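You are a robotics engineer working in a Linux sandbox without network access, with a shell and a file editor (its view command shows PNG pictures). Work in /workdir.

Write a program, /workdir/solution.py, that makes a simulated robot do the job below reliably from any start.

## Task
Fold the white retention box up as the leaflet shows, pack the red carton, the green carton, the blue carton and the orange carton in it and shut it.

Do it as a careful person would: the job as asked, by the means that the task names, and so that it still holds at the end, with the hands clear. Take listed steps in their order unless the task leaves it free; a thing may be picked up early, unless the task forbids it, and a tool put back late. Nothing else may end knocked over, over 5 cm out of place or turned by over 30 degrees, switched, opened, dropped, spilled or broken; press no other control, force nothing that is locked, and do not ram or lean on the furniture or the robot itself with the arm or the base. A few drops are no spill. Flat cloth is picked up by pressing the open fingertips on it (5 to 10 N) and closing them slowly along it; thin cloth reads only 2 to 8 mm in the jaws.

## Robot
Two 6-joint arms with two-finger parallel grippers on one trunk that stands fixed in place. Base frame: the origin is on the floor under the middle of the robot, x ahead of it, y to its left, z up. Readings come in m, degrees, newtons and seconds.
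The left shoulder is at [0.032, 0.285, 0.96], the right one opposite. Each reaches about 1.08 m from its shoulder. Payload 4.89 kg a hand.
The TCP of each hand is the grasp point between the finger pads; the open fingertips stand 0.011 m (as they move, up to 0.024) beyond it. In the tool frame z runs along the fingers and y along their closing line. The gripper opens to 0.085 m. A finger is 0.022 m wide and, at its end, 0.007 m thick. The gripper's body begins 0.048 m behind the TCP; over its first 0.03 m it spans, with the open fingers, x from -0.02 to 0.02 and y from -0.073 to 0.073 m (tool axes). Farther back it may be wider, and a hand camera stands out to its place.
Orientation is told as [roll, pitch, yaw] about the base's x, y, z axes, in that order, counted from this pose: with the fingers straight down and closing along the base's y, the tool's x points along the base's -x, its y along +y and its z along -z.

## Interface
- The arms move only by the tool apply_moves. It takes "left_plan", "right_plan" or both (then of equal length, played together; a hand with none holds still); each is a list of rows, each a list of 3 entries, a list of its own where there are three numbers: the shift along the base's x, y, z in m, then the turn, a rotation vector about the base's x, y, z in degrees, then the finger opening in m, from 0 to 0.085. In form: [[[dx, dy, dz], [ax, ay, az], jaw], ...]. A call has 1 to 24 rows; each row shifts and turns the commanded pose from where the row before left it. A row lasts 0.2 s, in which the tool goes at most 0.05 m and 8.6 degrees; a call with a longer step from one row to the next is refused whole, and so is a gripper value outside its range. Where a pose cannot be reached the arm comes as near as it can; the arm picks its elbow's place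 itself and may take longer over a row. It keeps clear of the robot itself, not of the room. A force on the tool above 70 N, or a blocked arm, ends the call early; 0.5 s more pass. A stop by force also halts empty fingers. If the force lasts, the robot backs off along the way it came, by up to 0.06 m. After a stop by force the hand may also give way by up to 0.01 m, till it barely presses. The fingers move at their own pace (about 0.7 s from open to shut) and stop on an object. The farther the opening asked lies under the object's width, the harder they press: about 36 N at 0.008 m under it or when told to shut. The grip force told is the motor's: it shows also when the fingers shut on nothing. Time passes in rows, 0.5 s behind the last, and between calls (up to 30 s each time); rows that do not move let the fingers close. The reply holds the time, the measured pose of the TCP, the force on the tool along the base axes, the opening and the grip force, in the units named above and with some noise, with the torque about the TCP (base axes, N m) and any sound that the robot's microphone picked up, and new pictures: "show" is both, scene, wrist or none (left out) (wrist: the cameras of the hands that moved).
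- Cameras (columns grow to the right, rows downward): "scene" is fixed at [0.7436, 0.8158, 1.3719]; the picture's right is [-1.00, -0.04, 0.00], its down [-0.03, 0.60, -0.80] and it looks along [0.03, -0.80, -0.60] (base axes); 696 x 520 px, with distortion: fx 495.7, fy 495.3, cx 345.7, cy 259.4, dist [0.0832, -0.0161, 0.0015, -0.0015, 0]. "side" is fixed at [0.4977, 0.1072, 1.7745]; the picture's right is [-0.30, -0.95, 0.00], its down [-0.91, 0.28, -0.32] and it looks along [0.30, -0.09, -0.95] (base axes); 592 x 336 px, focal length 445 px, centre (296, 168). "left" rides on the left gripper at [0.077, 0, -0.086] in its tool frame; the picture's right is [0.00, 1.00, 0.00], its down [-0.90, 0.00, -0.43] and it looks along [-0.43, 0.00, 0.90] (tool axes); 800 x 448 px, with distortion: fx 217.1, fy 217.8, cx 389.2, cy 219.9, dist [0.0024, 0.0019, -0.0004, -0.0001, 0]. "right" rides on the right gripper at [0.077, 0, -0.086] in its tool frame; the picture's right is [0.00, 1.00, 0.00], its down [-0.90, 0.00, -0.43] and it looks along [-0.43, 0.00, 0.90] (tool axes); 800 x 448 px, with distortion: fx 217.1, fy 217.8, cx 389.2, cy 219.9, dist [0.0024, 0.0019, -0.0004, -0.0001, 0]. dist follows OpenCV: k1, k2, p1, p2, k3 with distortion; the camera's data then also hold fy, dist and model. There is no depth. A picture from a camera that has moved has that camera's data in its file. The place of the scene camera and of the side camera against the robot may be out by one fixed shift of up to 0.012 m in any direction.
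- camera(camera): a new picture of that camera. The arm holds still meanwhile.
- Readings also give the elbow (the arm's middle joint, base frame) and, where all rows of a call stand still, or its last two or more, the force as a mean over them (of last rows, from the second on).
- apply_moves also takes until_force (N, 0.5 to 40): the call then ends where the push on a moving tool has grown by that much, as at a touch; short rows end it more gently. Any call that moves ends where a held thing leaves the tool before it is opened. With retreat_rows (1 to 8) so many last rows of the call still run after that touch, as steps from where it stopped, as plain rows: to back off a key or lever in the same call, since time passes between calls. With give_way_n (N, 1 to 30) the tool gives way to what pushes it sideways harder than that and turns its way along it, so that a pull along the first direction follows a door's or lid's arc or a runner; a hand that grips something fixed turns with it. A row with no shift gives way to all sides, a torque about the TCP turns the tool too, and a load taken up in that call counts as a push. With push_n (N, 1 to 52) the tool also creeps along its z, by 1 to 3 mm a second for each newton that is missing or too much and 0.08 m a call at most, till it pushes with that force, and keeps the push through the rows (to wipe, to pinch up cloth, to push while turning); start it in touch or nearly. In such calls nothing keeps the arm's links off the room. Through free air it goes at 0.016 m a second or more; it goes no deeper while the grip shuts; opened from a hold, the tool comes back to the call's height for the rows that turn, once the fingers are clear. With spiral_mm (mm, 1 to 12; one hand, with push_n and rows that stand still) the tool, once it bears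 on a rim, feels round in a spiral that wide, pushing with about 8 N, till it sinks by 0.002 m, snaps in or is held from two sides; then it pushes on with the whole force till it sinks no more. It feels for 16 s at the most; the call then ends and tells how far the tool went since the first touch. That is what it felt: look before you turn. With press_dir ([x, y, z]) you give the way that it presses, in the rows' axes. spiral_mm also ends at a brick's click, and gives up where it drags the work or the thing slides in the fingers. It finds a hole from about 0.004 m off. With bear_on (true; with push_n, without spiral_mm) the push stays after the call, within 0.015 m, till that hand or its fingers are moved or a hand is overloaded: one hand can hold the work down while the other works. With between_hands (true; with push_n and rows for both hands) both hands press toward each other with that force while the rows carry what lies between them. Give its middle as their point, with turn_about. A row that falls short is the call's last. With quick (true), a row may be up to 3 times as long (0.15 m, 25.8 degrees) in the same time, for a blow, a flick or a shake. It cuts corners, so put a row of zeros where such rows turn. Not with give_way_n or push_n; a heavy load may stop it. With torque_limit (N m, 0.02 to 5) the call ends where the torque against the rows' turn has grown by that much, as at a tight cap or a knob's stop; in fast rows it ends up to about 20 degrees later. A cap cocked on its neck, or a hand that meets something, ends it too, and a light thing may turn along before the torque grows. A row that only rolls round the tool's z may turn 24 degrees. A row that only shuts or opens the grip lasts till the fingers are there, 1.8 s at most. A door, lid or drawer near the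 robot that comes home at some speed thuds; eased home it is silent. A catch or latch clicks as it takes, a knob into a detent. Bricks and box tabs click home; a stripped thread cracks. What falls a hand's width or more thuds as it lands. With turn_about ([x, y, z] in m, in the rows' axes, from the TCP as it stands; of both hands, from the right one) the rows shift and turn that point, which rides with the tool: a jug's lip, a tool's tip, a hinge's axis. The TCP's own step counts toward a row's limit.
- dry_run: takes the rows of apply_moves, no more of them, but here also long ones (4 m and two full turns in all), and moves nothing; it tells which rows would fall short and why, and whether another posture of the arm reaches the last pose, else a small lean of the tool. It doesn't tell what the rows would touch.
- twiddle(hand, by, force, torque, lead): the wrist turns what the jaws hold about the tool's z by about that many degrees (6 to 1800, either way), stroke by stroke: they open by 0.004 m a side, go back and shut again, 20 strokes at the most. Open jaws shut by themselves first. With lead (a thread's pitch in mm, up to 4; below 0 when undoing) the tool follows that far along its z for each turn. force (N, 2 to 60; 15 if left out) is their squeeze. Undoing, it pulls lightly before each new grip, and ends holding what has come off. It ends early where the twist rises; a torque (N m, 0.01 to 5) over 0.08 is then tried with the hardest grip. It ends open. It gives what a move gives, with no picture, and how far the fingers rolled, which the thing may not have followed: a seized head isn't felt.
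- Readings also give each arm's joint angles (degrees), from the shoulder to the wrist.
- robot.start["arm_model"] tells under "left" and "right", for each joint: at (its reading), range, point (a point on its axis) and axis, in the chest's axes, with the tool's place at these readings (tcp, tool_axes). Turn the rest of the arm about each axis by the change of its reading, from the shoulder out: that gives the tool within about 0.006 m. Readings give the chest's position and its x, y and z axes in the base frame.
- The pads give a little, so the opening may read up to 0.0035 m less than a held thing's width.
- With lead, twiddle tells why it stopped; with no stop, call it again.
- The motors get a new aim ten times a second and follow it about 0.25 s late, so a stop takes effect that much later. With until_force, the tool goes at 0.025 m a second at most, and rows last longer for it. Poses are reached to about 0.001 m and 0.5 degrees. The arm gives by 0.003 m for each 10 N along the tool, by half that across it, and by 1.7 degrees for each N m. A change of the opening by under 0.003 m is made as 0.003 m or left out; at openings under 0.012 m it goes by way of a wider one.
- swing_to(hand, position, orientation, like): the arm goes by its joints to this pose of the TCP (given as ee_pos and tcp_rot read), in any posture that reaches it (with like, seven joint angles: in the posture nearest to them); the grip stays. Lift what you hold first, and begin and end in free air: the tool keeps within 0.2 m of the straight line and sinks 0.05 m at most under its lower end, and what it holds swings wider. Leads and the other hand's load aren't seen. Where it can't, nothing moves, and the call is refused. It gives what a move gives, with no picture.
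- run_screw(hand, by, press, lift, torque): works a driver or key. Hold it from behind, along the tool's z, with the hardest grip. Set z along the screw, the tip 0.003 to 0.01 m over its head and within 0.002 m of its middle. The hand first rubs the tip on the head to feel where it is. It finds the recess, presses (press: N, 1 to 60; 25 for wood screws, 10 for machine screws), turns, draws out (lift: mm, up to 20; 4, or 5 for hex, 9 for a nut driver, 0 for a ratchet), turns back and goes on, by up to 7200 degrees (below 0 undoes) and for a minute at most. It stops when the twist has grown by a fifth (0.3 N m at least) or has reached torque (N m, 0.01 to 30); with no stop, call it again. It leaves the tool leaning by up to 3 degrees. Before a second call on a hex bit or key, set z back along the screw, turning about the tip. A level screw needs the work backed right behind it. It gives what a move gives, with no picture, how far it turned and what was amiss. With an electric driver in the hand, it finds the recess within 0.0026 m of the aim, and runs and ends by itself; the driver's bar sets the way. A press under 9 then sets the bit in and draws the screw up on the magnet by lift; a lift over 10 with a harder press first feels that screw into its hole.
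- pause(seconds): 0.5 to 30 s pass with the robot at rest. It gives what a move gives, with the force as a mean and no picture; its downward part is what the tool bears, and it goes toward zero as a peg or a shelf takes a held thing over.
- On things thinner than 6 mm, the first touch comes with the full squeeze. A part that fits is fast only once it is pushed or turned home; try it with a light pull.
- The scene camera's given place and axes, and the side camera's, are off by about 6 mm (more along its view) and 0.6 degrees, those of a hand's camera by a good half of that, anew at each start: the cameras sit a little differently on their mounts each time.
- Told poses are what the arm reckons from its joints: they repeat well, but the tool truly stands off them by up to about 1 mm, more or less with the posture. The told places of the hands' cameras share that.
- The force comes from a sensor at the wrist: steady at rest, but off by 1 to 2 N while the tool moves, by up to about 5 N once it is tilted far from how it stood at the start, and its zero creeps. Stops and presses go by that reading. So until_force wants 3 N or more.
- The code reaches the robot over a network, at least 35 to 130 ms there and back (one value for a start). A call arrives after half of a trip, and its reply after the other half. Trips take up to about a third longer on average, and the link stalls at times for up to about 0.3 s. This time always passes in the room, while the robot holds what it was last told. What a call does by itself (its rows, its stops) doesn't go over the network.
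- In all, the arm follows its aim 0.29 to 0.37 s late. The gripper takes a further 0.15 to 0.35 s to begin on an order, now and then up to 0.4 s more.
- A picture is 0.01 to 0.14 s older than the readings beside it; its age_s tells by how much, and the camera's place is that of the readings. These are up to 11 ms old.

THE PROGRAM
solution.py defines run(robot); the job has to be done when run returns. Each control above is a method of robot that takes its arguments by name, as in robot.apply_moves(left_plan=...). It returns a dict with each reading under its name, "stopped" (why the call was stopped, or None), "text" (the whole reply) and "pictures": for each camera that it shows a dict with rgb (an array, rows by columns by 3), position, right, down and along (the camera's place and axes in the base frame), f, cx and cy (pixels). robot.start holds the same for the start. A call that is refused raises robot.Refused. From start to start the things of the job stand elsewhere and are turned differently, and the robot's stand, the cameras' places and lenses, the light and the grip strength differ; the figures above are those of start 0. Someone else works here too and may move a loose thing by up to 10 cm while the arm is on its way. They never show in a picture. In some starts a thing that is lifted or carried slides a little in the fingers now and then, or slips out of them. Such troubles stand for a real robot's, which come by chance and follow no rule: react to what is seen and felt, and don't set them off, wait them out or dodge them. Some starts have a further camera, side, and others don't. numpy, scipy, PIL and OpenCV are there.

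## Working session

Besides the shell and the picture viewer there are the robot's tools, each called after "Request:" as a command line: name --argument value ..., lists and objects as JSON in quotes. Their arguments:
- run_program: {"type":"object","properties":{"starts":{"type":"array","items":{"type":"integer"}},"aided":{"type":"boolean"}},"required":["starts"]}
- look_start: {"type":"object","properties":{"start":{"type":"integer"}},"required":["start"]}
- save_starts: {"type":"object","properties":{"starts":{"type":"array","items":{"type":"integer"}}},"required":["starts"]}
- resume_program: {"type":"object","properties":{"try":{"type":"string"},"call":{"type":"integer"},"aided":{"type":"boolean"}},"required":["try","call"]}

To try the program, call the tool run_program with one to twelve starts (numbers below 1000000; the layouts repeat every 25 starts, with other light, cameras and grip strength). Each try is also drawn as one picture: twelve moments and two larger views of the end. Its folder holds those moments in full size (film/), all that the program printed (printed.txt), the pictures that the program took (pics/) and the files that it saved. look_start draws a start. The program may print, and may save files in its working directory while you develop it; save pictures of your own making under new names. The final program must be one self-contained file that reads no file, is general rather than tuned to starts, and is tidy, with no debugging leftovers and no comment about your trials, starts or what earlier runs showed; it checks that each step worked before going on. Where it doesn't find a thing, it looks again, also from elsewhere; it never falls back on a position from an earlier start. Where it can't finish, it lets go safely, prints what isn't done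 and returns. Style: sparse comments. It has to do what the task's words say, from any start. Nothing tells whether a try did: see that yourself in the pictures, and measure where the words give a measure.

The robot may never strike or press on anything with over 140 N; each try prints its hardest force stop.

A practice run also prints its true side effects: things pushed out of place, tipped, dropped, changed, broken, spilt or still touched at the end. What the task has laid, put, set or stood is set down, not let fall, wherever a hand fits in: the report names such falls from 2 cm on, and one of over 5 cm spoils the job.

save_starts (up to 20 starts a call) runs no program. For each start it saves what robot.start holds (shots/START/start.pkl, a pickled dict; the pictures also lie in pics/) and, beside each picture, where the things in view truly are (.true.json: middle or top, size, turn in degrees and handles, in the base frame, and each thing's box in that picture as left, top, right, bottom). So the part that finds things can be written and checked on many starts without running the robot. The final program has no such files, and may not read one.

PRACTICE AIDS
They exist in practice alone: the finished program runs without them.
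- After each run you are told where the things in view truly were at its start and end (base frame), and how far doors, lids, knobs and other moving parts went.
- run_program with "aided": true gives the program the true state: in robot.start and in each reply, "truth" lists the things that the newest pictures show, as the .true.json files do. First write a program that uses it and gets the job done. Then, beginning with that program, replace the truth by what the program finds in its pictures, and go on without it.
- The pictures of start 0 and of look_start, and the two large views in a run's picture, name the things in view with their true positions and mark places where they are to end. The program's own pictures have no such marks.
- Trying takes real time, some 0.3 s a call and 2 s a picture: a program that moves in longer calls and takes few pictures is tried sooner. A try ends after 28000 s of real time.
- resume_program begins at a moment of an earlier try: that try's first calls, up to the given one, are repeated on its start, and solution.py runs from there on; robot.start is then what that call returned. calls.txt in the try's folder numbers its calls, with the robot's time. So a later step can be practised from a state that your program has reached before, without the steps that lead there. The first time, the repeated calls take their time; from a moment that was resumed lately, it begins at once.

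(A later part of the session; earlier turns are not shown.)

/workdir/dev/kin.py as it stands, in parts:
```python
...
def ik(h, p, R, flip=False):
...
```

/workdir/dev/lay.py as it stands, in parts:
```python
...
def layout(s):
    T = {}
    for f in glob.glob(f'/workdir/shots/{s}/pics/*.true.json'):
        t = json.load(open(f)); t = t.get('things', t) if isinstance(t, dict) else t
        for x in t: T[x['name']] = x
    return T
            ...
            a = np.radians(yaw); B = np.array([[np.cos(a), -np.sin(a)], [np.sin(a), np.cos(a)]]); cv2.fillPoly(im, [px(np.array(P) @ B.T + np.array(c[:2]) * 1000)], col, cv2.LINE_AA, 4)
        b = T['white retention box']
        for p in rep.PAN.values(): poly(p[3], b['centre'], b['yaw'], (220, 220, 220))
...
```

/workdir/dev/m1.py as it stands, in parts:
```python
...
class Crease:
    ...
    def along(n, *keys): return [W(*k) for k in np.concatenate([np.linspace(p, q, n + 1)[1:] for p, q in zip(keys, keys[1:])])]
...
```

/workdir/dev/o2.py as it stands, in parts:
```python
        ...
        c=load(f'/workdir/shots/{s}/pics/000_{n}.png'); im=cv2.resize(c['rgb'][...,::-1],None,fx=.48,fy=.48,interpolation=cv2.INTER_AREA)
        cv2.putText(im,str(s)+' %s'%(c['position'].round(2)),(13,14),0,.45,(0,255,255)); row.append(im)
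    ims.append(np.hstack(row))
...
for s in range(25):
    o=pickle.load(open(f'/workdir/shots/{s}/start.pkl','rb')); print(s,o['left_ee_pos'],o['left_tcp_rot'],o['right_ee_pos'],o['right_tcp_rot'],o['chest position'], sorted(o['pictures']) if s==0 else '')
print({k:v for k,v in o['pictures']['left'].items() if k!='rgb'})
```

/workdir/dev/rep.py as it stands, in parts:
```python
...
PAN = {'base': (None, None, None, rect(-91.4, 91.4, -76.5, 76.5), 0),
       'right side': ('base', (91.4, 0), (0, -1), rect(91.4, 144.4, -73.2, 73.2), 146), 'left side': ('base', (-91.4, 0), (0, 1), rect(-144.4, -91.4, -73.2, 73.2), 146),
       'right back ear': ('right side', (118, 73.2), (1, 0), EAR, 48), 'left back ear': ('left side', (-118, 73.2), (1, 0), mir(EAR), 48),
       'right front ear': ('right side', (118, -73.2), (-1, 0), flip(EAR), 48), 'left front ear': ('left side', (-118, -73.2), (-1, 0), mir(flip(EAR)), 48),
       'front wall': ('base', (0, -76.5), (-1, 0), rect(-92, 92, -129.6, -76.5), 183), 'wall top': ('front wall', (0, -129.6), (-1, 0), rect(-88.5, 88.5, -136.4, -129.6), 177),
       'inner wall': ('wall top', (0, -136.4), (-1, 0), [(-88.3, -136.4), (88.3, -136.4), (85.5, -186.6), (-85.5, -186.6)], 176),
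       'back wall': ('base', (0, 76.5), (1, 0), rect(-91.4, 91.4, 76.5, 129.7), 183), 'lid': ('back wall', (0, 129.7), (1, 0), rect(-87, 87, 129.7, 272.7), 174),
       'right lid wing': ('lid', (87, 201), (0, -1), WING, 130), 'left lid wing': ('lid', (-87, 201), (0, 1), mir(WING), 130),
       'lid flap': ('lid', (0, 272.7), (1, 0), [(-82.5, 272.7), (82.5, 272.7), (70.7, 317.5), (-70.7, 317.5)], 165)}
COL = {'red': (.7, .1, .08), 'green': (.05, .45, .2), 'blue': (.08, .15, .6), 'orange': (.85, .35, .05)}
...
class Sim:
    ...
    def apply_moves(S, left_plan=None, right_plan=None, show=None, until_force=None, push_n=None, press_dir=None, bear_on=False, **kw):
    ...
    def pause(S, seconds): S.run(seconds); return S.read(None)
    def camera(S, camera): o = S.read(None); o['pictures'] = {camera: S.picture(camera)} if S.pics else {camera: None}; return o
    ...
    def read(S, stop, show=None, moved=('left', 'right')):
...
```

View /workdir/tmp/a.png

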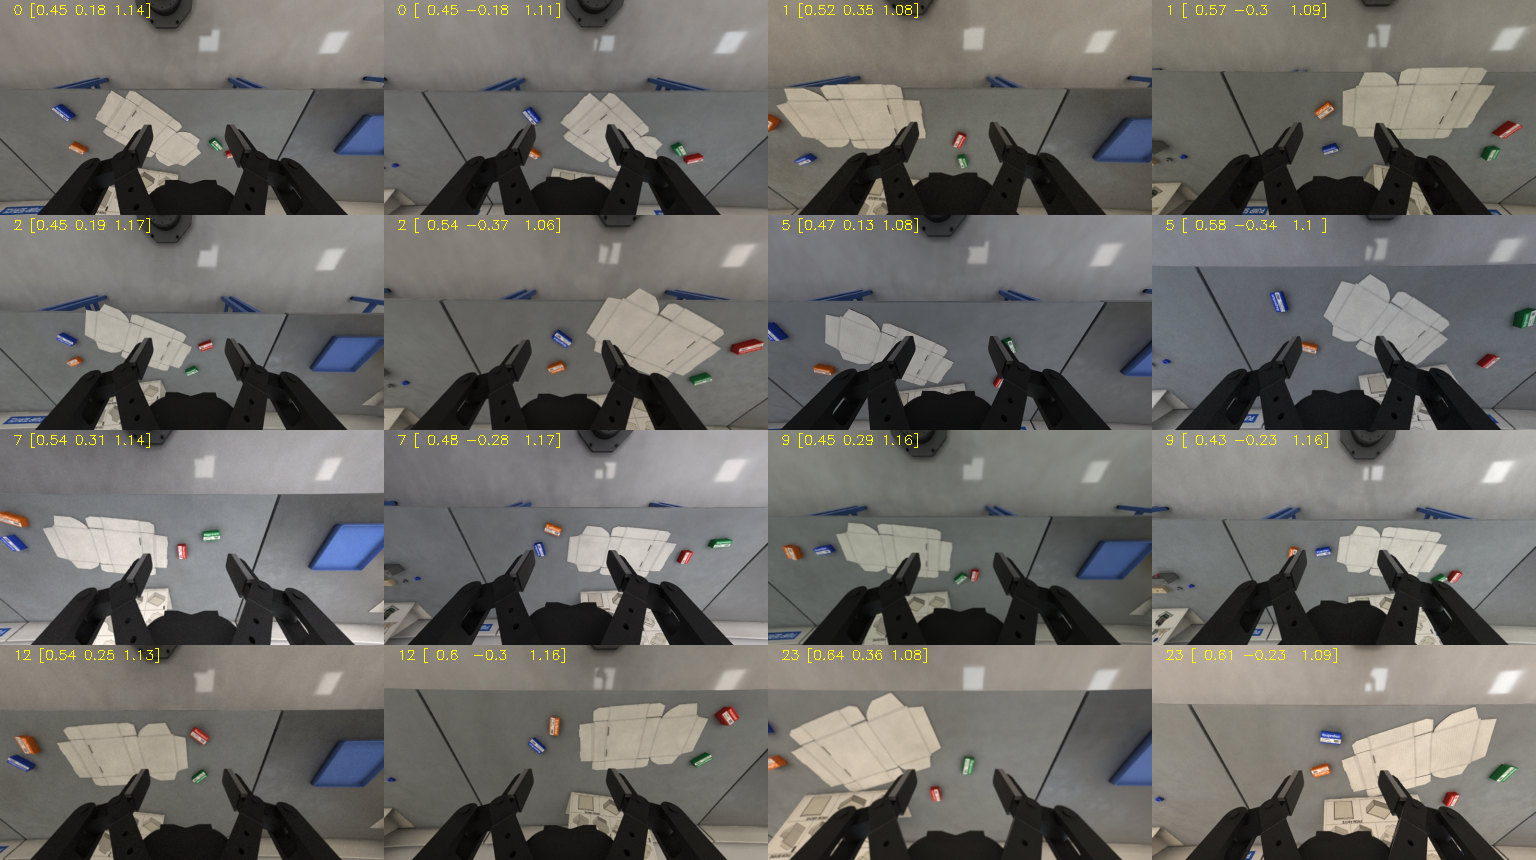

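```bash
cd /workdir/dev; cat > core.py <<'EOF'
import numpy as np, cv2, json, pickle, hashlib
from scipy.spatial.transform import Rotation as Rot
np.set_printoptions(precision=1, suppress=True, linewidth=200)
_log = []
def print(*a):
    _log.append(' '.join(str(x) for x in a)); open('log.txt', 'w').write('\n'.join(_log) + '\n')
R0 = np.diag([-1., 1., -1.]); FLIP = np.diag([1., -1., 1.]); TABLE = 740.
L, F = 'left', 'right'; OUT = {L: 1, F: -1}
def sin(a): return np.sin(np.radians(a))
def cos(a): return np.cos(np.radians(a))
def rv(*v): return Rot.from_rotvec(np.radians(v)).as_matrix()
def vec(*v): return np.array(v, float)
def norm(v): return np.linalg.norm(v, axis=-1)
def heading(v): return np.degrees(np.arctan2(v[1], v[0]))
DOWN = vec(0, 0, -1); UP = -DOWN
def ext(w): return 11 + 57.2 * (np.sqrt(1 - ((w / 2 - 5) / 57.2) ** 2) - 0.755)
def tool(cam=180, lx=0, ly=0): return rv(-ly, lx, 0) @ rv(0, 0, cam - 180) @ R0
def posture(h, p, R):
    if h == F: p, R = FLIP @ p, FLIP @ R @ FLIP
    w = p - 242 * R[:, 2] - [60, 420, 960]
    A = rv(0, 0, -heading(w) - np.degrees(np.arcsin(min(1, 134 / norm(w[:2])))))
    B = A @ R @ R0; w = A @ w; t = np.arctan2(B[0, 2], B[2, 2])
    return np.hypot(w[0] - 100 * np.cos(t), w[2] + 100 * np.sin(t)), np.degrees(np.arctan2(B[1, 0], B[1, 1]))
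def reachable(h, p, R, jaw=0):
    stretch, roll = posture(h, p, R)
    return stretch < 800 and abs(roll) < 160
class Halt(Exception): pass
class Slipped(Exception): pass
class Bot:
    def __init__(s, robot):
        s.r = robot; s.mirror(1); s.truth = {}; s.heard = ''; s.note(robot.start); s.jaw = {h: min(85, s.width(h)) for h in (L, F)}; s.B = np.eye(3); s.c = vec(0, 0, TABLE)
    def mirror(s, side):
        s.side = side; s.M = np.diag([1., side, 1.]); s.real = {L: L, F: F} if side > 0 else {L: F, F: L}
    def note(s, o):
        if 'left_ee_pos' in o: s.last = o
        s.heard += str(o.get('heard', ''))
        t = o.get('truth')
        if t:
            if isinstance(t, dict): t = t.get('things', t)
            for x in t: s.truth[x['name']] = x
        odd = [k + ': ' + str(o[k]) for k in o if not (k in ('stopped', 'text', 'time_s', 'chest position', 'chest axes', 'pictures', 'truth', 'arm_model', 'taken') or k.split('_')[0] in (L, F) or 'allow' in k or k.startswith('stop'))]
        if odd: print('  note', str(odd)[:230])
        return o
    def pose(s, h):
        h = s.real[h]
        return s.M @ s.last[h + '_ee_pos'] * 1000, s.M @ Rot.from_euler('xyz', s.last[h + '_tcp_rot'], degrees=True).as_matrix() @ R0 @ s.M
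    def force(s, h): return s.M @ s.last[s.real[h] + '_contact_force']
    def width(s, h): return s.last[s.real[h] + '_width'] * 1000
    def at(s, p, R, jaw=0, off=(0, 0)): return tip_at(s.c + s.B @ p, s.B @ R, jaw, off)
    def tip(s, h, off=(0, 0)):
        p, R = s.pose(h)
        return s.B.T @ (p + R @ [off[0], off[1], ext(s.width(h))] - s.c)
    def by(s, h, d, jaw=None):
        p, R = s.pose(h)
        return p + s.B @ d, R, s.jaw[h] if jaw is None else jaw
    def go(s, paths, step=45, turn=8.4, wait=0, still=0, show=None, holding=False, **kw):
        cur = {h: s.pose(h) for h in paths}; poses = [{h: (*cur[h], paths[h][0][2]) for h in paths}] * wait
        for i in range(max(map(len, paths.values()))):
            d = {}; k = 1
            for h, path in paths.items():
                p, R, j = path[min(i, len(path) - 1)]
                d[h] = (*cur[h], p - cur[h][0], np.degrees(Rot.from_matrix(R @ cur[h][1].T).as_rotvec()), j); cur[h] = (p, R)
                k = max(k, int(np.ceil(max(np.linalg.norm(d[h][2]) / step, np.linalg.norm(d[h][3]) / turn) - 1e-6)))
            poses += [{h: (p + dp * t, rv(*w * t) @ R, j) for h, (p, R, dp, w, j) in d.items()} for t in np.arange(1, k + 1) / k]
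        poses += poses[-1:] * still
        if 'press_dir' in kw: kw['press_dir'] = (s.M @ s.B @ kw['press_dir']).tolist()
        while poses:
            cur = {h: s.pose(h) for h in paths}; rows = {h: [] for h in paths}; n = 0
            while n < len(poses) and len(rows[h]) < 24:
                d = {h: (p - cur[h][0], np.degrees(Rot.from_matrix(R @ cur[h][1].T).as_rotvec()), j) for h, (p, R, j) in poses[n].items()}
                k = max(1, *[max(np.linalg.norm(dp) / 49, np.linalg.norm(w) / 8.55) for dp, w, j in d.values()])
                for h, (dp, w, j) in d.items():
                    rows[h].append([(s.M @ dp / k / 1000).round(7).tolist(), (s.side * s.M @ w / k).round(4).tolist(), j / 1000]); s.jaw[h] = j
                    cur[h] = (cur[h][0] + dp / k, rv(*w / k) @ cur[h][1])
                n += k == 1
            args = {s.real[h] + '_plan': rows[h] for h in paths}
            if show and n == len(poses): args['show'] = show
            o = s.note(s.r.apply_moves(**args, **kw)); why = str(o['stopped'])
            if 'left the tool' in why:
                print('  (left the tool)', why)
                if holding: raise Slipped
                n = int(why.split('row')[1].split()[0]) - 1
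            elif 'as much' in why: return False
            elif o['stopped'] or any('reach' in k for k in o):
                s.rep('STOP ' + why[:90], h); raise Halt
            poses = poses[n:]
        return True
    def via(s, h, goal):
        """The way to a pose, with a pose between where the last joint has to go the long way round."""
        p, R = s.pose(h); roll = posture(h, *goal[:2])[1] - posture(h, p, R)[1]
        return [((p + goal[0]) / 2, R @ rv(0, 0, -OUT[h] * roll / 2), goal[2]), goal] if abs(roll) > 130 else [goal]
    def risen(s, h, height, jaw=None):
        p, R = s.pose(h)
        return vec(p[0], p[1], max(p[2], TABLE + height)), R, s.jaw[h] if jaw is None else jaw
    def rest(s, *hands):
        s.go({h: [s.risen(h, 150)] for h in hands})
        s.go({h: s.via(h, (vec(700, OUT[h] * 330, TABLE + 250), tool(), 0)) for h in hands}, still=1)
    def dwell(s, t): s.note(s.r.pause(seconds=t))
    def ang(s):
        sh = lambda n: ''.join(w[0] for w in n[20:].split()).upper()
        t = s.truth.get('white retention box')
        return ' '.join('%s=%.0f' % (sh(n), t['now']) for n, t in s.truth.items() if 'now' in t and abs(t['now']) > 0.5) + (' box %s %s %s' % (np.array(t['centre']) * 1000, t['yaw'], t['tilt']) if t else '')
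    def rep(s, tag, h=L):
        print(tag, 't=%.0f' % s.last['time_s'], 'tip', s.tip(h), 'F', s.B.T @ s.force(h), 'o', s.B.T @ s.force(L if h == F else F), s.ang())
def tip_at(p, R, jaw=0, off=(0, 0)): return p - R @ [off[0], off[1], ext(jaw)], R, jaw
EOF
cat > aid.py <<'EOF'
NAMES = {'near': 'left side', 'far': 'right side', 'near front ear': 'left front ear', 'far front ear': 'right front ear', 'near back ear': 'left back ear', 'far back ear': 'right back ear',
         'front': 'front wall', 'top': 'wall top', 'inner': 'inner wall', 'back': 'back wall', 'lid': 'lid', 'near wing': 'left lid wing', 'far wing': 'right lid wing', 'flap': 'lid flap'}
def project(c, P):
    X = (P - np.array(c['position']) * 1000) @ np.array([c['right'], c['down'], c['along']]).T
    z = np.maximum(X[..., 2], 1); x = X[..., 0] / z; y = X[..., 1] / z; k1, k2, p1, p2, k3 = c.get('dist', np.zeros(5)); r = np.minimum(x * x + y * y, 8)
    g = 1 + k1 * r + k2 * r * r + k3 * r ** 3
    return np.stack([(x * g + 2 * p1 * x * y + p2 * (r + 2 * x * x)) * c['f'] + c['cx'], (y * g + p1 * (r + 2 * y * y) + 2 * p2 * x * y) * c.get('fy', c['f']) + c['cy']], -1)
class Eye(Bot):
    record = []
    def shoot(s, tag, *cams):
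        pics = {}
        for c in cams:
            try: pics.update(s.note(s.r.camera(camera=s.real.get(c, c)))['pictures'])
            except s.r.Refused: pass
        if all(pics.values()):
            s.record.append(dict(tag=tag, side=s.side, t=s.last['time_s'], truth=dict(s.truth), c=s.c, B=s.B, last={k: v for k, v in s.last.items() if k.split('_')[0] in (L, F)},
                                 pics={n: {**{k: v for k, v in p.items() if k != 'rgb'}, 'md5': hashlib.md5(np.ascontiguousarray(p['rgb'])).hexdigest()} for n, p in pics.items()}))
            pickle.dump(s.record, open('looks.pkl', 'wb'))
        return pics
    def look(s, tag='', cams=(L, F)):
        pics = s.shoot(tag, *cams)
        b = s.truth['white retention box']; c = s.M @ b['centre'] * 1000
        s.c = vec(c[0], c[1], TABLE); s.B = rv(0, 0, b['yaw'] if s.side > 0 else 180 - b['yaw'])
        swap = lambda n: n if s.side > 0 else n.replace('left', 'X').replace('right', 'left').replace('X', 'right')
        s.angle = {k: s.truth.get('white retention box ' + swap(n), {'now': 0})['now'] for k, n in NAMES.items()}
        s.rep('look ' + tag)
        return pics
    def carton(s, name):
        t = s.truth[name + ' carton']
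        return Carton(s.M @ t['centre'] * 1000, s.side * t['yaw'], vec(66, 36, 21))
    def spot(s, name, h):
        s.shoot('carton ' + name, h); s.cartons[name] = s.carton(name); print(name, s.truth[name + ' carton'])
        return s.cartons[name]
    def survey(s):
        s.rest(L, F); pics = s.shoot('survey', L, F, 'scene', 'side')
        s.mirror(1 if cos(s.truth['white retention box']['yaw']) > 0 else -1); s.look('survey', ())
        s.cartons = {n: s.carton(n) for n in COLOURS}; s.edge = getattr(s.r, 'edge', None)
        if s.edge is None:
            x, y = np.meshgrid(np.arange(480, 720.), np.arange(-500, 501., 10), indexing='ij'); g = []
            for h in (L, F):
                u = project(pics[h], np.stack([x, y, 0 * x + TABLE], -1)).astype('f4'); im = cv2.GaussianBlur(cv2.remap(pics[h]['rgb'].astype('f4'), u[..., 0], u[..., 1], 1), (1, 7), 1.5)
                g.append(norm(im[4:] - im[:-4]))
            s.edge = 482. + np.median(np.hstack(g), 1).argmax(); print('edge', s.edge, [482 + np.median(k, 1).argmax() for k in g])
EOF
cat > fold.py <<'EOF'
def steps(n, *keys):
    keys = np.array(keys, float); a = np.linspace(keys[0, 0], keys[-1, 0], n)
    return np.stack([np.interp(a, keys[:, 0], k) for k in keys.T], 1)
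def chain(W, n, *keys): return [W(*k) for k in np.concatenate([np.linspace(p, q, n + 1)[1:] for p, q in zip(keys, keys[1:])])]
def shifted(b, w, d): return w[0] + b.B @ d, w[1], w[2]
def touch(b, p, n, R): return b.at(p + n * (np.abs(n @ R[:, :2]) @ [11, 7]), R)
def bear(b, h, force): b.go({h: [b.by(h, vec(0, 0, 0))]}, still=3, push_n=force, bear_on=True, press_dir=DOWN)
def hold(b, h, x, y, R, force=35):
    b.go({h: [b.at(vec(x, y, 90), R), b.at(vec(x, y, 12), R)]}); bear(b, h, force)
def unhold(b, h, y):
    b.go({h: [b.by(h, vec(0, 0, 20)), b.by(h, vec(0, np.sign(y) * 30, 90)), b.at(vec(0, y, 110), tool(np.sign(y) * 90, 0, np.sign(y) * 10))]})
def work_place(b): return vec(max(b.edge + 55, 612), -20)
def press_point(b, h):
    for x in (0, -60):
        for lean in (8, 14, 20, 26):
            p, R = vec(x, 160 if h == L else -100, 0), tool(180, -lean, 8 * OUT[h])
            if reachable(h, *b.at(p, R)) and reachable(h, *b.at(p + 130 * UP, R)): return p, R
    raise Halt
def hover(b, grip): b.go({h: [b.at(p + 130 * UP, R)] for h, (p, R) in grip.items()}, still=1)
def place(b, force=8):
    for attempt in range(5):
        grip = {h: press_point(b, h) for h in (L, F)}; hover(b, grip); before = b.c; b.look('place')
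        d = work_place(b) - b.c[:2]; yaw = heading(b.B[:, 0])
        if abs(d[0]) < 6 and abs(d[1]) < 12 and abs(yaw) < 2.5: return
        if norm(b.c - before) > 20 and attempt == 0: continue
        b.go({h: [b.at(p + 9 * UP, R)] for h, (p, R) in grip.items()})
        b.go({h: [b.by(h, vec(0, 0, 0))] for h in grip}, still=2, push_n=force, press_dir=DOWN); b.rep('press')
        held = {h: (b.tip(h), b.B.T @ b.pose(h)[1]) for h in grip}
        b.c = vec(*work_place(b) + np.clip(0.15 * d, -15, 15), TABLE); b.B = rv(0, 0, -0.12 * yaw)
        b.c[0] = max(b.c[0], b.edge + 35 - min(p[0] for p, R in grip.values()))
        b.go({h: [b.at(p, R)] for h, (p, R) in held.items()}, step=10, turn=3, wait=2, still=2, push_n=force, press_dir=DOWN); b.rep('drag')
        b.go({h: [b.by(h, 70 * UP)] for h in grip})
    raise Halt
def calibrate(b):
    for az, lean, x, y, z in ((90, 25, 0, 130, 110), (130, -10, 40, 140, 150)):
        b.go({h: [b.at(vec(x, OUT[h] * y + 30, z), tool(OUT[h] * az, 0, OUT[h] * max(lean, 0)))] for h in (L, F)}, still=2); b.look('calibrate')
class Crease:
    def __init__(s, b, out): s.b = b; s.out = vec(out, 0, 0)
    def at(s, r, z, lean):
        return s.b.at(s.out * (91.4 + r) + vec(0, -25, z), tool(180, s.out[0] * lean, -8), 0, (s.out[0] * 11, 0))
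    def on(s, a, lean, depth):
        t = max(a, 90 - lean)
        return s.at(53 * cos(a) + 1.5 * sin(a) - depth * cos(t), 1.5 + 53 * sin(a) - 1.5 * cos(a) - depth * sin(t), lean)
def overbend(b, c, first, top):
    path = [c.on(*k) for k in steps(22, *first, (110, 12, 12), (140, 5, 12), (top, 5, 12))]
    b.go({F: [shifted(b, path[0], c.out * 10), *path]}, still=2); b.rep('side', F); b.dwell(3)
    b.go({F: [c.on(130, 8, 12), c.on(110, 10, 12), c.on(80, 10, 12), c.at(40, 90, 5)]})
def tilt(b):
    hold(b, L, 112, 10, tool(90, 0, 10), force=25)
    R = tool(180, -40, -8)
    def W(a, out=0): return b.at(vec(91.4 - 235.8 * cos(a) - out, -25, 235.8 * sin(a)) + R[:, 2] * 20, R, 0, (-11, 0))
    b.go({F: [b.at(vec(-120, -130, 110), tool(180, 0, -10)), shifted(b, W(0, 27), UP * 70), W(-1, 27), W(-1)]})
    b.go({F: [W(a) for a in np.linspace(0, 42, 8)]}, still=2); b.rep('tilted', F); b.dwell(1.5)
    b.go({F: [W(a) for a in np.linspace(42, 16, 4)[1:]]})
    b.go({L: [b.by(L, UP * 40)]}); b.go({F: [W(8), W(-1)]})
def sides(b):
    tilt(b); R = tool(90, 0, 30); b.go({L: [b.at(vec(0, 30, 90), R)]}, still=1); b.look('tilt')
    hold(b, L, 0, 30, R); b.look('hold')
    overbend(b, Crease(b, -1), [(-8, 40, 14), (60, 25, 12)], 157)
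    b.go({F: [b.at(vec(-100, -130, 110), tool(180, 0, -10)), b.at(vec(60, -150, 110), tool(180, 0, -10))]}, still=1); b.look('near side')
    c = Crease(b, 1); b.go({F: [b.at(vec(130, -130, 110), tool(180, 0, -8)), c.at(70, 80, 8)]})
    overbend(b, c, [(20, 8, 15), (55, 8, 12)], 157)
    b.go({F: [b.at(vec(120, -130, 110), tool(180, 0, -10)), b.at(vec(60, -150, 110), tool(180, 0, -10))]}, still=1); b.look('far side')
def ear(b, h, sx, sy, top=146):
    def W(a, jaw, z=33, lead=0):
        d = vec(-sx * sin(a), sy * cos(a), 0)
        return b.at(vec(sx * 91.4, sy * 73.2, z) + 39 * d, tool(90 * sy + sx * sy * (a + lead) + 180 * (sx < 0)), jaw)
    b.go({h: [W(-34, 45, 90), W(-34, 45), W(-34, 6)]}, still=2); b.rep('fork %.1f' % b.width(h), h)
    b.go({h: [W(a, 6, lead=6) for a in np.linspace(-34, top, 23)[1:]]}, still=2); b.rep('ear', h); b.dwell(3)
    b.go({h: [W(a, 6, lead=k) for a, k in steps(9, (top, 6), (88, 0))[1:]] + [W(88, 25)]}, still=2)
    b.go({h: [W(88, 25, 90)]}, still=1); b.look('ear')
def ears(b):
    ear(b, F, -1, -1); ear(b, F, 1, -1); unhold(b, L, 150)
    b.look('unhold'); hold(b, F, -20, -15, tool(-90, -8, -27)); b.look('hold F')
    ear(b, L, 1, 1); ear(b, L, -1, 1); unhold(b, F, -170)
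def lift(b, h, sy, r, x, top):
    R = tool(180, -55)
    def W(a, out=0):
        q = vec(x - out, sy * (76.5 + r * cos(a) + 1.5 * sin(a)), 1.5 + r * sin(a) - 1.5 * cos(a))
        return b.at(q + R[:, 2] * 18, R, 0, (-11, -7 * sy))
    b.go({h: [shifted(b, W(0, 50), UP * 60), W(-2, 50), W(-2)]})
    b.go({h: [W(a) for a in np.linspace(0, top, 14)]}, still=2); b.rep('lifted', h); b.dwell(2)
    b.go({h: [W(a) for a in np.linspace(top, top * 0.4, 5)[1:]] + [W(top * 0.4, 50)]}, still=1); b.look('lift')
def sweep(b, x=-30):
    def W(wall, top, fold, r, lean, gap=0):
        a = np.cumsum([wall, top, fold]); n = vec(0, -sin(a[2]), -cos(a[2]))
        return touch(b, vec(x, -76.5 - cos(a) @ [53.1, 6.8, r], 1.5 + sin(a) @ [53.1, 6.8, r]) + n * (1.5 + gap), n, tool(180, 0, -lean))
    b.go({F: [b.at(vec(-90, -215, 70), tool(180, -25, -35)), W(40, 0, 0, 39, 56, 12), W(44, 0, 0, 39, 56)]})
    b.go({F: chain(W, 6, (44, 0, 0, 39, 56), (90, 0, 0, 32, 42))}, still=1); b.rep('wall up', F)
    b.go({F: chain(W, 8, (90, 0, 0, 32, 42), (90, 50, 8, 11, 26))}, still=1)
    b.go({F: chain(W, 6, (90, 50, 8, 11, 26), (90, 97, 12, 13, 5))}, still=1); b.rep('top over', F); b.dwell(1.5)
    b.go({F: chain(W, 4, (90, 97, 12, 13, 5), (90, 97, 14, 26, 5), (90, 97, 42, 38, 5))}, still=1); b.rep('down', F); b.dwell(1.5)
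    b.go({F: chain(W, 7, (90, 97, 42, 38, 5), (53, 56, 20, 34, 30)) + [W(53, 56, 20, 34, 30, 15)]})
def tuck(b, x=-30):
    def W(y, z, lean, gap, jaw=None): return (*b.at(vec(x, y, z), tool(180, 0, -lean), gap, (0, -gap / 2))[:2], gap if jaw is None else jaw)
    b.go({F: [b.at(vec(x, -115, 125), tool(180, 0, -35), 85)]}, still=3); b.look('sweep')
    b.go({F: [W(-140, 70, 35, 85), W(-118, 36, 35, 85)]})
    b.go({F: [W(-78, 40, 35, 85)]}, step=8, still=1); b.rep('wall', F)
    for z, lean, gap in ((36, 35, 62.3), (31.2, 29.5, 60.3), (27.6, 24, 56.2), (24.8, 18.5, 50.5), (22.6, 13.3, 43.5), (20.8, 8.8, 35.6), (20, 4.6, 27.3), (17, 0, 21)):
        b.go({F: [W(-78, z, lean, gap)]}, step=10, still=1); b.rep('tuck %.1f' % b.width(F), F)
    b.go({F: [W(-78, z, 0, gap, jaw) for z, gap, jaw in steps(8, (17.5, 20, 12), (23, 10, 0))]}, still=1); b.rep('pinch %.1f' % b.width(F), F)
    b.go({F: [W(-78, 17, 0, 10, 0)]}, step=2, still=1); b.rep('pinch %.1f' % b.width(F), F)
    b.go({F: [b.by(F, vec(0, 0, 0), 30)]}, still=2); b.go({F: [b.by(F, 70 * UP)]})
def seat(b):
    b.go({F: [b.at(vec(-10, -73, 85), tool())]}, still=3); b.look('tucked'); b.go({F: [b.at(vec(-10, -73, 62), tool())]})
    b.go({F: [b.by(F, vec(0, 0, 0))]}, still=4, push_n=40, press_dir=DOWN); b.rep('seated', F)
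    b.go({F: [b.by(F, 40 * UP)]})
def front(b):
    hold(b, L, 28, 18, tool(90, 5, 25)); b.look('hold L')
    lift(b, F, -1, 88, -86, 88); sweep(b); tuck(b); seat(b); unhold(b, L, 150); b.look('front')
def back(b):
    hold(b, F, 10, -10, tool(-90, 0, -18)); b.look('hold back')
    b.go({L: [b.at(vec(-150, 200, 110), tool(180, -30, 10))]})
    lift(b, L, 1, 215, -78, 92)
class Lid:
    def __init__(s, b, beta, theta=0):
        s.b = b; s.G = rv(beta + theta - 90, 0, 0); s.o = vec(0, 76.5 + 53.2 * cos(beta), 1.5 + 53.2 * sin(beta))
    def point(s, x, u, n): return s.o + s.G @ vec(x, -n, u)
    def at(s, x, u, n, R, jaw=0, off=(0, 0)): return s.b.at(s.point(x, u, n), s.G @ R, jaw, off)
def wing_fork(b, sx, top=105):
    lid = Lid(b, b.angle['back'])
    def W(a, jaw, u=106, lead=0): return lid.at(sx * (87 + 33 * cos(a)), u, 33 * sin(a), tool(180 - sx * (a + lead), 0, -12 * sin(a)), jaw)
    b.go({L: [W(0, 70, 215)]}, still=2); b.go({L: [W(0, 70), W(0, 6)]}, still=2); b.rep('fork %.1f' % b.width(L))
    b.go({L: [W(a, 6, lead=6) for a in np.linspace(0, top, 15)[1:]]}, still=2); b.rep('wing'); b.dwell(1.5)
    b.go({L: [W(a, 6, lead=k) for a, k in steps(6, (top, 6), (60, 0))[1:]] + [W(60, 25)]}, still=2)
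    b.go({L: [W(60, 25, 215)]}, still=1); b.look('wing fork')
def flap_fork(b, top=105, rest=60):
    lid = Lid(b, b.angle['back'])
    def W(a, jaw, out=0, lead=0):
        R = rv(a + lead, 0, 0) @ tool(180, -30); w = vec(-25, 143, 0) + vec(0, cos(a), sin(a)) * 24 + out * vec(-sin(30), cos(a) * cos(30), sin(a) * cos(30))
        return lid.at(*w, R, jaw)
    b.go({L: [lid.at(0, 240, 20, tool())]})
    b.go({L: [W(0, 60, 45)]}, still=2); b.go({L: [W(0, 60), W(0, 6)]}, still=2); b.rep('fork %.1f' % b.width(L))
    b.go({L: [W(a, 6, lead=6) for a in np.linspace(0, top, 15)[1:]]}, still=2); b.rep('flap'); b.dwell(1.5)
    b.go({L: [W(a, 6, lead=k) for a, k in steps(6, (top, 6), (rest, 0))[1:]] + [W(rest, 25)]}, still=2)
    b.go({L: [W(rest, 25, 45)]}, still=1); b.look('flap fork')
def wing_press(b, sx, top=157):
    beta = b.angle['back']
    def W(beta, x, n, lean): return b.at(Lid(b, beta).point(sx * x, 85, n), tool(180, sx * lean), 0, (sx * 11, 0))
    def on(a, depth=11): return 87 + (44.7 - depth) * cos(a) + 1.5 * sin(a), (44.7 - depth) * sin(a) - 1.5 * cos(a)
    b.go({L: [W(beta, 130, 100, 8), W(beta, 130, 20, 8)]})
    b.go({L: [W(beta, 108, 20, 8), W(beta, 80, 30, 8)]}, step=8, still=1)
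    b.go({L: [W(a, 80, 30, 8) for a in np.linspace(beta, 0, 7)[1:]]}, still=1)
    b.go({L: [W(0, *on(a), 5) for a in np.linspace(112, top, 7)]}, still=2); b.rep('pressed'); b.dwell(3)
    b.go({L: [W(0, *on(a), 5) for a in np.linspace(top, 110, 5)[1:]] + [W(15, 82, 30, 8), W(15, 115, 30, 8), W(15, 115, 110, 8)]}, still=1); b.look('wing press')
def lid_parts(b):
    b.go({L: [b.at(vec(-170, 280, 200), tool(180, -30, 30))]}, still=1); b.look('back')
    wing_fork(b, -1); wing_fork(b, 1); flap_fork(b); wing_press(b, -1); wing_press(b, 1)
    b.go({L: [b.at(vec(-150, 240, 130), tool(180, -30, 10))]})
    lift(b, L, 1, 170, -88.5, 92)
    b.go({L: [b.by(L, vec(-20, 0, 130))], F: [b.by(F, 130 * UP)]}); b.rest(L, F); b.look('folded')
def shut(b):
    def W(beta, theta, u, x, lx, ly, gap=0):
        lid = Lid(b, beta, theta)
        return touch(b, lid.point(x, u, -1.5 - gap), lid.G[:, 1], tool(90, lx, ly))
    def lower(t0, t1, u0=50, u1=50):
        b.go({L: [W(90, t, u, 0, 0, max(80 - t, 12)) for t, u in steps(2 + (t1 - t0) // 4, (t0, u0), (t1, u1))[1:]]}, still=1); b.rep('lid %d' % t1)
    def pusher(f, h): return b.at(vec(0, 76.5 - f, 54.6 + h), tool(-90, 0, -10), 0, (-11, 0))
    ledge = tool(-90, 0, -45); a = b.angle['back']
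    b.go({F: b.via(F, b.at(vec(-15, -90, 120), ledge)), L: [b.at(vec(-170, 260, 220), tool(135, -40)), b.at(vec(-170, 220, 120), tool(90, -60))]}, still=1); b.look('packed')
    b.go({F: [b.at(vec(-15, -73, 64), ledge, 0, (11, 0))]}); bear(b, F, 35); b.look('ledge')
    b.go({L: [W(a, 0, 110, -140, -55, 0, 10), W(a, 0, 110, -74, -55, 0, 28)]})
    b.go({L: chain(W, 8, (a, 0, 110, -74, -55, 0, 15), (90, 0, 100, -74, -50, 10, 0))}, still=1); b.rep('up')
    b.go({L: chain(W, 5, (90, 0, 100, -74, -50, 10), (90, 10, 80, -68, -30, 35), (90, 28, 56, 0, 0, 48))}, still=1); b.look('lid 28')
    lower(28, 42, 56, 56); lower(42, 53, 56, 56)
    b.go({F: [b.by(F, 18 * UP)]}, step=6); b.go({F: [b.by(F, vec(0, -50, 5))]}, still=1); b.look('lid 53')
    lower(53, 68, 56, 48)
    b.go({F: [pusher(195, 18)]}, still=1); b.look('lid 68')
    b.go({F: [pusher(172, 14)]})
    b.go({F: [pusher(162, 10), pusher(150, 6), pusher(138, 5)]}, step=3, still=1); b.rep('flap', F)
    lower(68, 79, 48, 48)
    b.go({F: [pusher(160, 8)]}, step=8)
    lower(79, 89, 48, 48)
    press = tool(-90, 0, -20)
    b.go({F: [b.at(vec(0, -90, 105), press), b.at(vec(0, -52, 90), press)]})
    b.go({L: [b.by(L, vec(0, 30, 60))]}, still=1); b.look('lid 89')
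    b.go({F: [b.at(vec(0, -52, 59.5), press)]}, step=3, still=2); b.rep('home', F); b.dwell(2)
    b.go({F: [b.by(F, 60 * UP)]}, step=5, still=1); b.look('shut')
def push_in(b):
    R = tool(180, -25); far = b.edge + 110 - b.c[0]
    b.go({L: [b.at(vec(0, 200, 200), tool(135))]}); b.rest(L)
    b.go({F: [b.at(vec(-60, -40, 130), tool(-135)), b.at(vec(-125, 0, 100), R), b.at(vec(-108, 0, 22), R, 0, (-11, 0))]})
    b.go({F: [b.at(vec(far - 93, 0, 22), R, 0, (-11, 0))]}, step=8, still=1); b.rep('pushed', F)
    b.go({F: [b.by(F, vec(-25, 0, 0)), b.by(F, vec(-30, 0, 110))]}); b.rest(F); b.look('end', (L, F, 'scene'))
EOF
cat > carry.py <<'EOF'
COLOURS = ('red', 'green', 'blue', 'orange')
class Carton:
    def __init__(s, p, yaw, size): s.p = p; s.yaw = yaw; s.size = size
    def distance(s, points):
        q = np.abs((np.atleast_2d(points) - s.p) @ rv(0, 0, s.yaw))[:, :2] - s.size[:2] / 2
        return norm(np.maximum(q, 0)).min()
class Grasp:
    def __init__(s, carton, hand, quarter, lean):
        az = carton.yaw + 90 * quarter; along = vec(cos(az), sin(az), 0); across = np.cross(UP, along)
        s.hand = hand; s.lean = lean; s.quarter = quarter; s.width = carton.size[1 - quarter % 2]; s.open = min(85, s.width + 20); s.squeeze = s.width - 10
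        s.R = tool(az, *lean * along[:2]); s.tip = vec(*carton.p[:2], TABLE + max(carton.size[2] - 14, 4 + 11 * abs(sin(lean)))) - 7 * sin(lean) * along
        s.feet = np.array([s.tip + a * along + k * (s.open / 2 + 8) * across for a in (-11, 0, 11, 25 * sin(lean)) for k in (-1, 1)])
    def at(s, up=0, jaw=None, shift=(0, 0, 0)): return (*tip_at(s.tip + up * UP + shift, s.R, s.width)[:2], s.squeeze if jaw is None else jaw)
    def plain(s): return s.lean == 0 and s.quarter % 2 == 0
def choose_grasp(b, name):
    carton = b.cartons[name]; options = []
    for h in (L, F):
        for quarter in range(4):
            for lean in (0, 12, -12, 24, -24, 34, -34, -44, -54):
                g = Grasp(carton, h, quarter, lean)
                if not all(reachable(h, *g.at(up)) for up in (0, 80)): continue
                room = min([c.distance(g.feet) for n, c in b.cartons.items() if n != name] + [8])
                options.append((abs(lean) + 30 * (quarter % 2) + 12 * (8 - room) + abs(posture(h, *g.at()[:2])[1]) / 30 + 80 * (OUT[h] * carton.p[1] < 0), g))
    if not options: raise Halt
    return min(options, key=lambda o: o[0])[1]
def pick(b, name):
    for attempt in range(5):
        g = choose_grasp(b, name); h = g.hand; before = b.cartons[name].p
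        b.go({h: [b.risen(h, 100)]}); b.go({h: b.via(h, g.at(80, 85))}, still=1)
        if norm(b.spot(name, h).p - before) > 25: continue
        g = choose_grasp(b, name); print('grasp', name, h, g.quarter, g.lean)
        if g.hand != h: b.rest(h); continue
        b.go({h: b.via(h, g.at(40, g.open))}, still=2); b.go({h: [g.at(0, g.open), g.at()]}, step=15, still=2)
        b.rep('grip %.1f' % b.width(h), h)
        if abs(b.width(h) - g.width) < 5: return g
        b.go({h: [g.at(0, g.open)]}, still=2)
    raise Halt
def put_down(b, g, pose, opening):
    h = g.hand
    b.go({h: [shifted(b, pose, 10 * UP)]}, step=20, holding=True, still=1)
    b.go({h: [shifted(b, pose, 3 * DOWN)]}, step=4, holding=True, until_force=4); b.rep('put %.1f' % b.width(h), h)
    b.go({h: [b.by(h, UP * 0.7, opening)]}, still=2)
    b.go({h: [b.by(h, 90 * UP)]}, still=1)
def in_the_way(b, p, margin):
    goal = vec(*work_place(b), TABLE); yaw = heading(b.B[:, 0])
    for t in np.linspace(0, 1, 12):
        q = (p - b.c - t * (goal - b.c)) @ rv(0, 0, yaw * (1 - t))
        if norm(np.maximum(np.abs(q[:2] - [0, 64]) - [145, 254], 0)) < margin: return True
    return False
def park(b, name, g):
    h = g.hand; here = b.cartons[name].p
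    spots = [vec(b.edge + x, OUT[h] * y, here[2]) for x in (90, 180, 270) for y in (400, 470, 540)]
    spots = [p for p in spots if not in_the_way(b, p, 80) and all(norm(c.p - p) > 100 for n, c in b.cartons.items() if n != name)
             and reachable(h, p, tool()) and reachable(h, *g.at(30, shift=p - here))]
    if not spots: raise Halt
    shift = min(spots, key=lambda p: norm(p - here)) - here
    b.go({h: [g.at(28), g.at(28, shift=shift)]}, step=30, holding=True); put_down(b, g, g.at(shift=shift), g.open)
    b.cartons[name].p = here + shift; b.spot(name, h)
def clear_way(b):
    for attempt in range(8):
        names = [n for n, c in b.cartons.items() if in_the_way(b, c.p, 65)]
        if not names: return
        name = max(names, key=lambda n: abs(b.cartons[n].p[1]))
        g = pick(b, name); park(b, name, g); b.rest(g.hand)
    raise Halt
def pack(b):
    slots = {L: [(38, 28), (-38, 28)], F: [(38, -26), (-38, -26)]}
    for name in COLOURS:
        g = pick(b, name)
        while not g.plain(): park(b, name, g); g = pick(b, name)
        h = g.hand; x, y = slots[h].pop(0); z = g.tip[2] - TABLE
        def W(x, y, up, lean=0): return (*b.at(vec(x, y, z + up), tool(180, 0, lean), g.width)[:2], g.squeeze)
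        b.go({h: [g.at(28)]}, step=30, holding=True); lean = 5 if y < 0 else -3; here = b.tip(h)
        way = [W(200, max(here[1], 240), 28), W(200, 240, 28), W(150, 130, 35), W(145, 40, 68)] if h == L else [W(40, -150, 28), W(40, -125, 68)]
        b.go({h: b.via(h, way[0]) + way[1:] + [W(x, y, 68, lean)]}, step=30, holding=True, still=1); b.look('over ' + name, (h,))
        put_down(b, g, W(x, y, 3, lean), g.width + 5); b.look('put ' + name, (h,)); print(name, b.truth[name + ' carton']); del b.cartons[name]
        b.go({h: [b.at(vec(60, 0, 240), tool())]}); b.rest(h)
EOF
cat > main.py <<'EOF'
def run(robot):
    b = Eye(robot)
    try:
        b.survey(); clear_way(b); place(b); calibrate(b); sides(b); ears(b); place(b); front(b); back(b); lid_parts(b); pack(b); shut(b); push_in(b)
    except (Halt, Slipped) as e:
        import traceback; print(traceback.format_exc()[-600:]); b.shoot('halt', L, F, 'scene')
EOF
cat > g1.py <<'EOF'
exec(open('core.py').read() + open('fold.py').read() + open('carry.py').read()); del print
from lay import layout
import kin
for i in range(200):
    h = (L, F)[i % 2]; p = vec(700, 300 * OUT[h], 800); R = tool(np.random.uniform(100, 260), *np.random.uniform(-20, 20, 2))
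    assert abs(posture(h, p, R)[1] - kin.ik(h, p / 1000, R)[5]) < 1e-6
    assert abs(posture(h, p, R @ rv(0, 0, -OUT[h] * 10))[1] - posture(h, p, R)[1] - 10) < 1e-6
class B: pass
for s in range(25):
    T = layout(s); b = B(); t = T['white retention box']; side = 1 if cos(t['yaw']) > 0 else -1; M = np.diag([1, side, 1.]); b.edge = 585
    b.c = M @ t['centre'] * 1000; b.B = rv(0, 0, t['yaw'] if side > 0 else 180 - t['yaw']); b.at = lambda p, R: tip_at(b.c + b.B @ p, b.B @ R)
    b.cartons = {n: Carton(M @ T[n + ' carton']['centre'] * 1000, side * T[n + ' carton']['yaw'], vec(66, 36, 21)) for n in COLOURS}; out = []
    for n in COLOURS:
        try: g = choose_grasp(b, n); out.append('%s%s q%d l%d r%.0f' % (n[0], '*' * in_the_way(b, b.cartons[n].p, 65), g.quarter % 2, g.lean, min(c.distance(g.feet) for k, c in b.cartons.items() if k != n)))
        except Halt: out.append(n + ' NONE')
    print(s, side, out, [(int(press_point(b, h)[0][0]), round(np.degrees(np.arccos(-press_point(b, h)[1][2, 2])))) for h in (L, F)])
EOF
python g1.py
```

```text
0 1 ['r q0 l0 r42', 'g* q0 l0 r77', 'b q0 l0 r140', 'o q0 l0 r132'] [(0, 11), (0, 11)]
1 -1 ['r q0 l0 r72', 'g q0 l12 r88', 'b q0 l0 r129', 'o* q0 l0 r137'] [(0, 11), (0, 11)]
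2 -1 ['r* q0 l0 r125', 'g q0 l12 r130', 'b q0 l0 r81', 'o q0 l0 r86'] [(0, 11), (0, 11)]
3 -1 ['r q0 l0 r30', 'g* q0 l0 r45', 'b* q0 l24 r309', 'o* q0 l0 r310'] [(0, 11), (0, 11)]
4 -1 ['r q0 l12 r207', 'g q0 l0 r169', 'b q0 l0 r104', 'o* q0 l0 r120'] [(0, 11), (0, 11)]
5 -1 ['r q0 l12 r162', 'g q0 l0 r152', 'b q0 l0 r167', 'o q0 l0 r145'] [(0, 11), (0, 11)]
6 -1 ['r* q0 l0 r73', 'g q0 l0 r82', 'b* q0 l0 r161', 'o q0 l0 r143'] [(0, 11), (0, 11)]
7 -1 ['r q0 l0 r70', 'g q0 l0 r98', 'b q0 l0 r75', 'o* q0 l0 r51'] [(0, 11), (0, 11)]
8 1 ['r* q0 l0 r79', 'g q0 l12 r63', 'b* q0 l0 r194', 'o q0 l0 r190'] [(0, 11), (0, 11)]
9 -1 ['r q1 l0 r43', 'g* q0 l0 r19', 'b* q0 l0 r100', 'o q0 l0 r74'] [(0, 11), (0, 11)]
10 -1 ['r* q0 l0 r122', 'g* q0 l0 r88', 'b q0 l0 r80', 'o* q0 l0 r77'] [(0, 11), (0, 11)]
11 1 ['r* q0 l0 r62', 'g q0 l0 r59', 'b q0 l0 r92', 'o q0 l0 r58'] [(0, 11), (0, 11)]
12 1 ['r* q0 l0 r126', 'g* q0 l0 r128', 'b q0 l0 r43', 'o q0 l0 r66'] [(0, 11), (0, 11)]
13 -1 ['r q0 l0 r181', 'g q0 l24 r187', 'b* q0 l0 r76', 'o* q0 l0 r94'] [(0, 11), (0, 11)]
14 -1 ['r q0 l0 r28', 'g q0 l0 r36', 'b* q0 l0 r325', 'o* q0 l0 r301'] [(0, 11), (0, 11)]
15 -1 ['r q0 l0 r183', 'g q0 l0 r213', 'b* q0 l0 r70', 'o* q0 l0 r65'] [(0, 11), (0, 11)]
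16 -1 ['r* q0 l0 r290', 'g q0 l0 r264', 'b* q0 l0 r91', 'o* q0 l12 r93'] [(0, 11), (0, 11)]
17 -1 ['r* q0 l0 r280', 'g q0 l24 r276', 'b q0 l0 r92', 'o q0 l12 r92'] [(0, 11), (0, 11)]
18 1 ['r* q0 l0 r55', 'g q0 l0 r94', 'b* q0 l0 r107', 'o q0 l0 r80'] [(0, 11), (0, 11)]
19 1 ['r q0 l0 r45', 'g* q0 l0 r64', 'b q0 l0 r225', 'o* q0 l0 r188'] [(0, 11), (0, 11)]
20 -1 ['r* q0 l0 r65', 'g* q0 l0 r34', 'b q0 l0 r84', 'o q1 l24 r90'] [(0, 11), (0, 11)]
21 1 ['r q0 l0 r44', 'g* q0 l0 r63', 'b q0 l0 r247', 'o q1 l24 r231'] [(0, 11), (0, 11)]
22 -1 ['r* q0 l0 r37', 'g q0 l0 r76', 'b q0 l0 r126', 'o* q0 l0 r138'] [(0, 11), (0, 11)]
23 1 ['r q0 l24 r126', 'g q0 l0 r131', 'b* q0 l0 r70', 'o q0 l0 r81'] [(0, 11), (0, 11)]
24 -1 ['r q0 l24 r114', 'g q0 l0 r80', 'b* q0 l0 r340', 'orange NONE'] [(0, 11), (0, 11)]
```

```bash
cd /workdir/dev; cat > g2.py <<'EOF'
exec(open('core.py').read() + open('fold.py').read() + open('carry.py').read()); del print
from lay import layout
t = layout(24)['orange carton']; print(t); c = Carton(FLIP @ t['centre'] * 1000, -t['yaw'], vec(66, 36, 21))
for q in range(4):
    print(q, [(l, np.round(posture(L, *Grasp(c, L, q, l).at()[:2])).tolist()) for l in (34, 44, 54, -34, -44, -54, -64)])
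for l in (30, 40, 50, 60, 70): print(l, [round(posture(L, *tip_at(c.p + [-5, 0, 11], tool(az, -l * cos(-8), -l * sin(-8)))[:2])[0]) for az in (180, 90)])
EOF
python g2.py
```

```text
{'name': 'orange carton', 'centre': [1.102, -0.3, 0.75], 'size': [0.066, 0.036, 0.021], 'yaw': 147.0, 'tilt': 0, 'foot_top_z': [0.74, 0.761], 'box': [200, 393, 211, 411]}
0 [(34, [845.0, 32.0]), (44, [832.0, 30.0]), (54, [828.0, 26.0]), (-34, [1072.0, 24.0]), (-44, [1110.0, 21.0]), (-54, [1147.0, 17.0]), (-64, [1182.0, 12.0])]
1 [(34, [1045.0, 134.0]), (44, [1076.0, 139.0]), (54, [1108.0, 146.0]), (-34, [860.0, 119.0]), (-44, [846.0, 121.0]), (-54, [839.0, 124.0]), (-64, [843.0, 130.0])]
2 [(34, [1072.0, -156.0]), (44, [1110.0, -159.0]), (54, [1147.0, -163.0]), (-34, [845.0, -148.0]), (-44, [832.0, -150.0]), (-54, [828.0, -154.0]), (-64, [836.0, -159.0])]
3 [(34, [860.0, -61.0]), (44, [846.0, -59.0]), (54, [839.0, -56.0]), (-34, [1045.0, -46.0]), (-44, [1076.0, -41.0]), (-54, [1108.0, -34.0]), (-64, [1140.0, -26.0])]
30 [814, 814]
40 [787, 787]
50 [771, 771]
60 [766, 766]
70 [774, 774]
```

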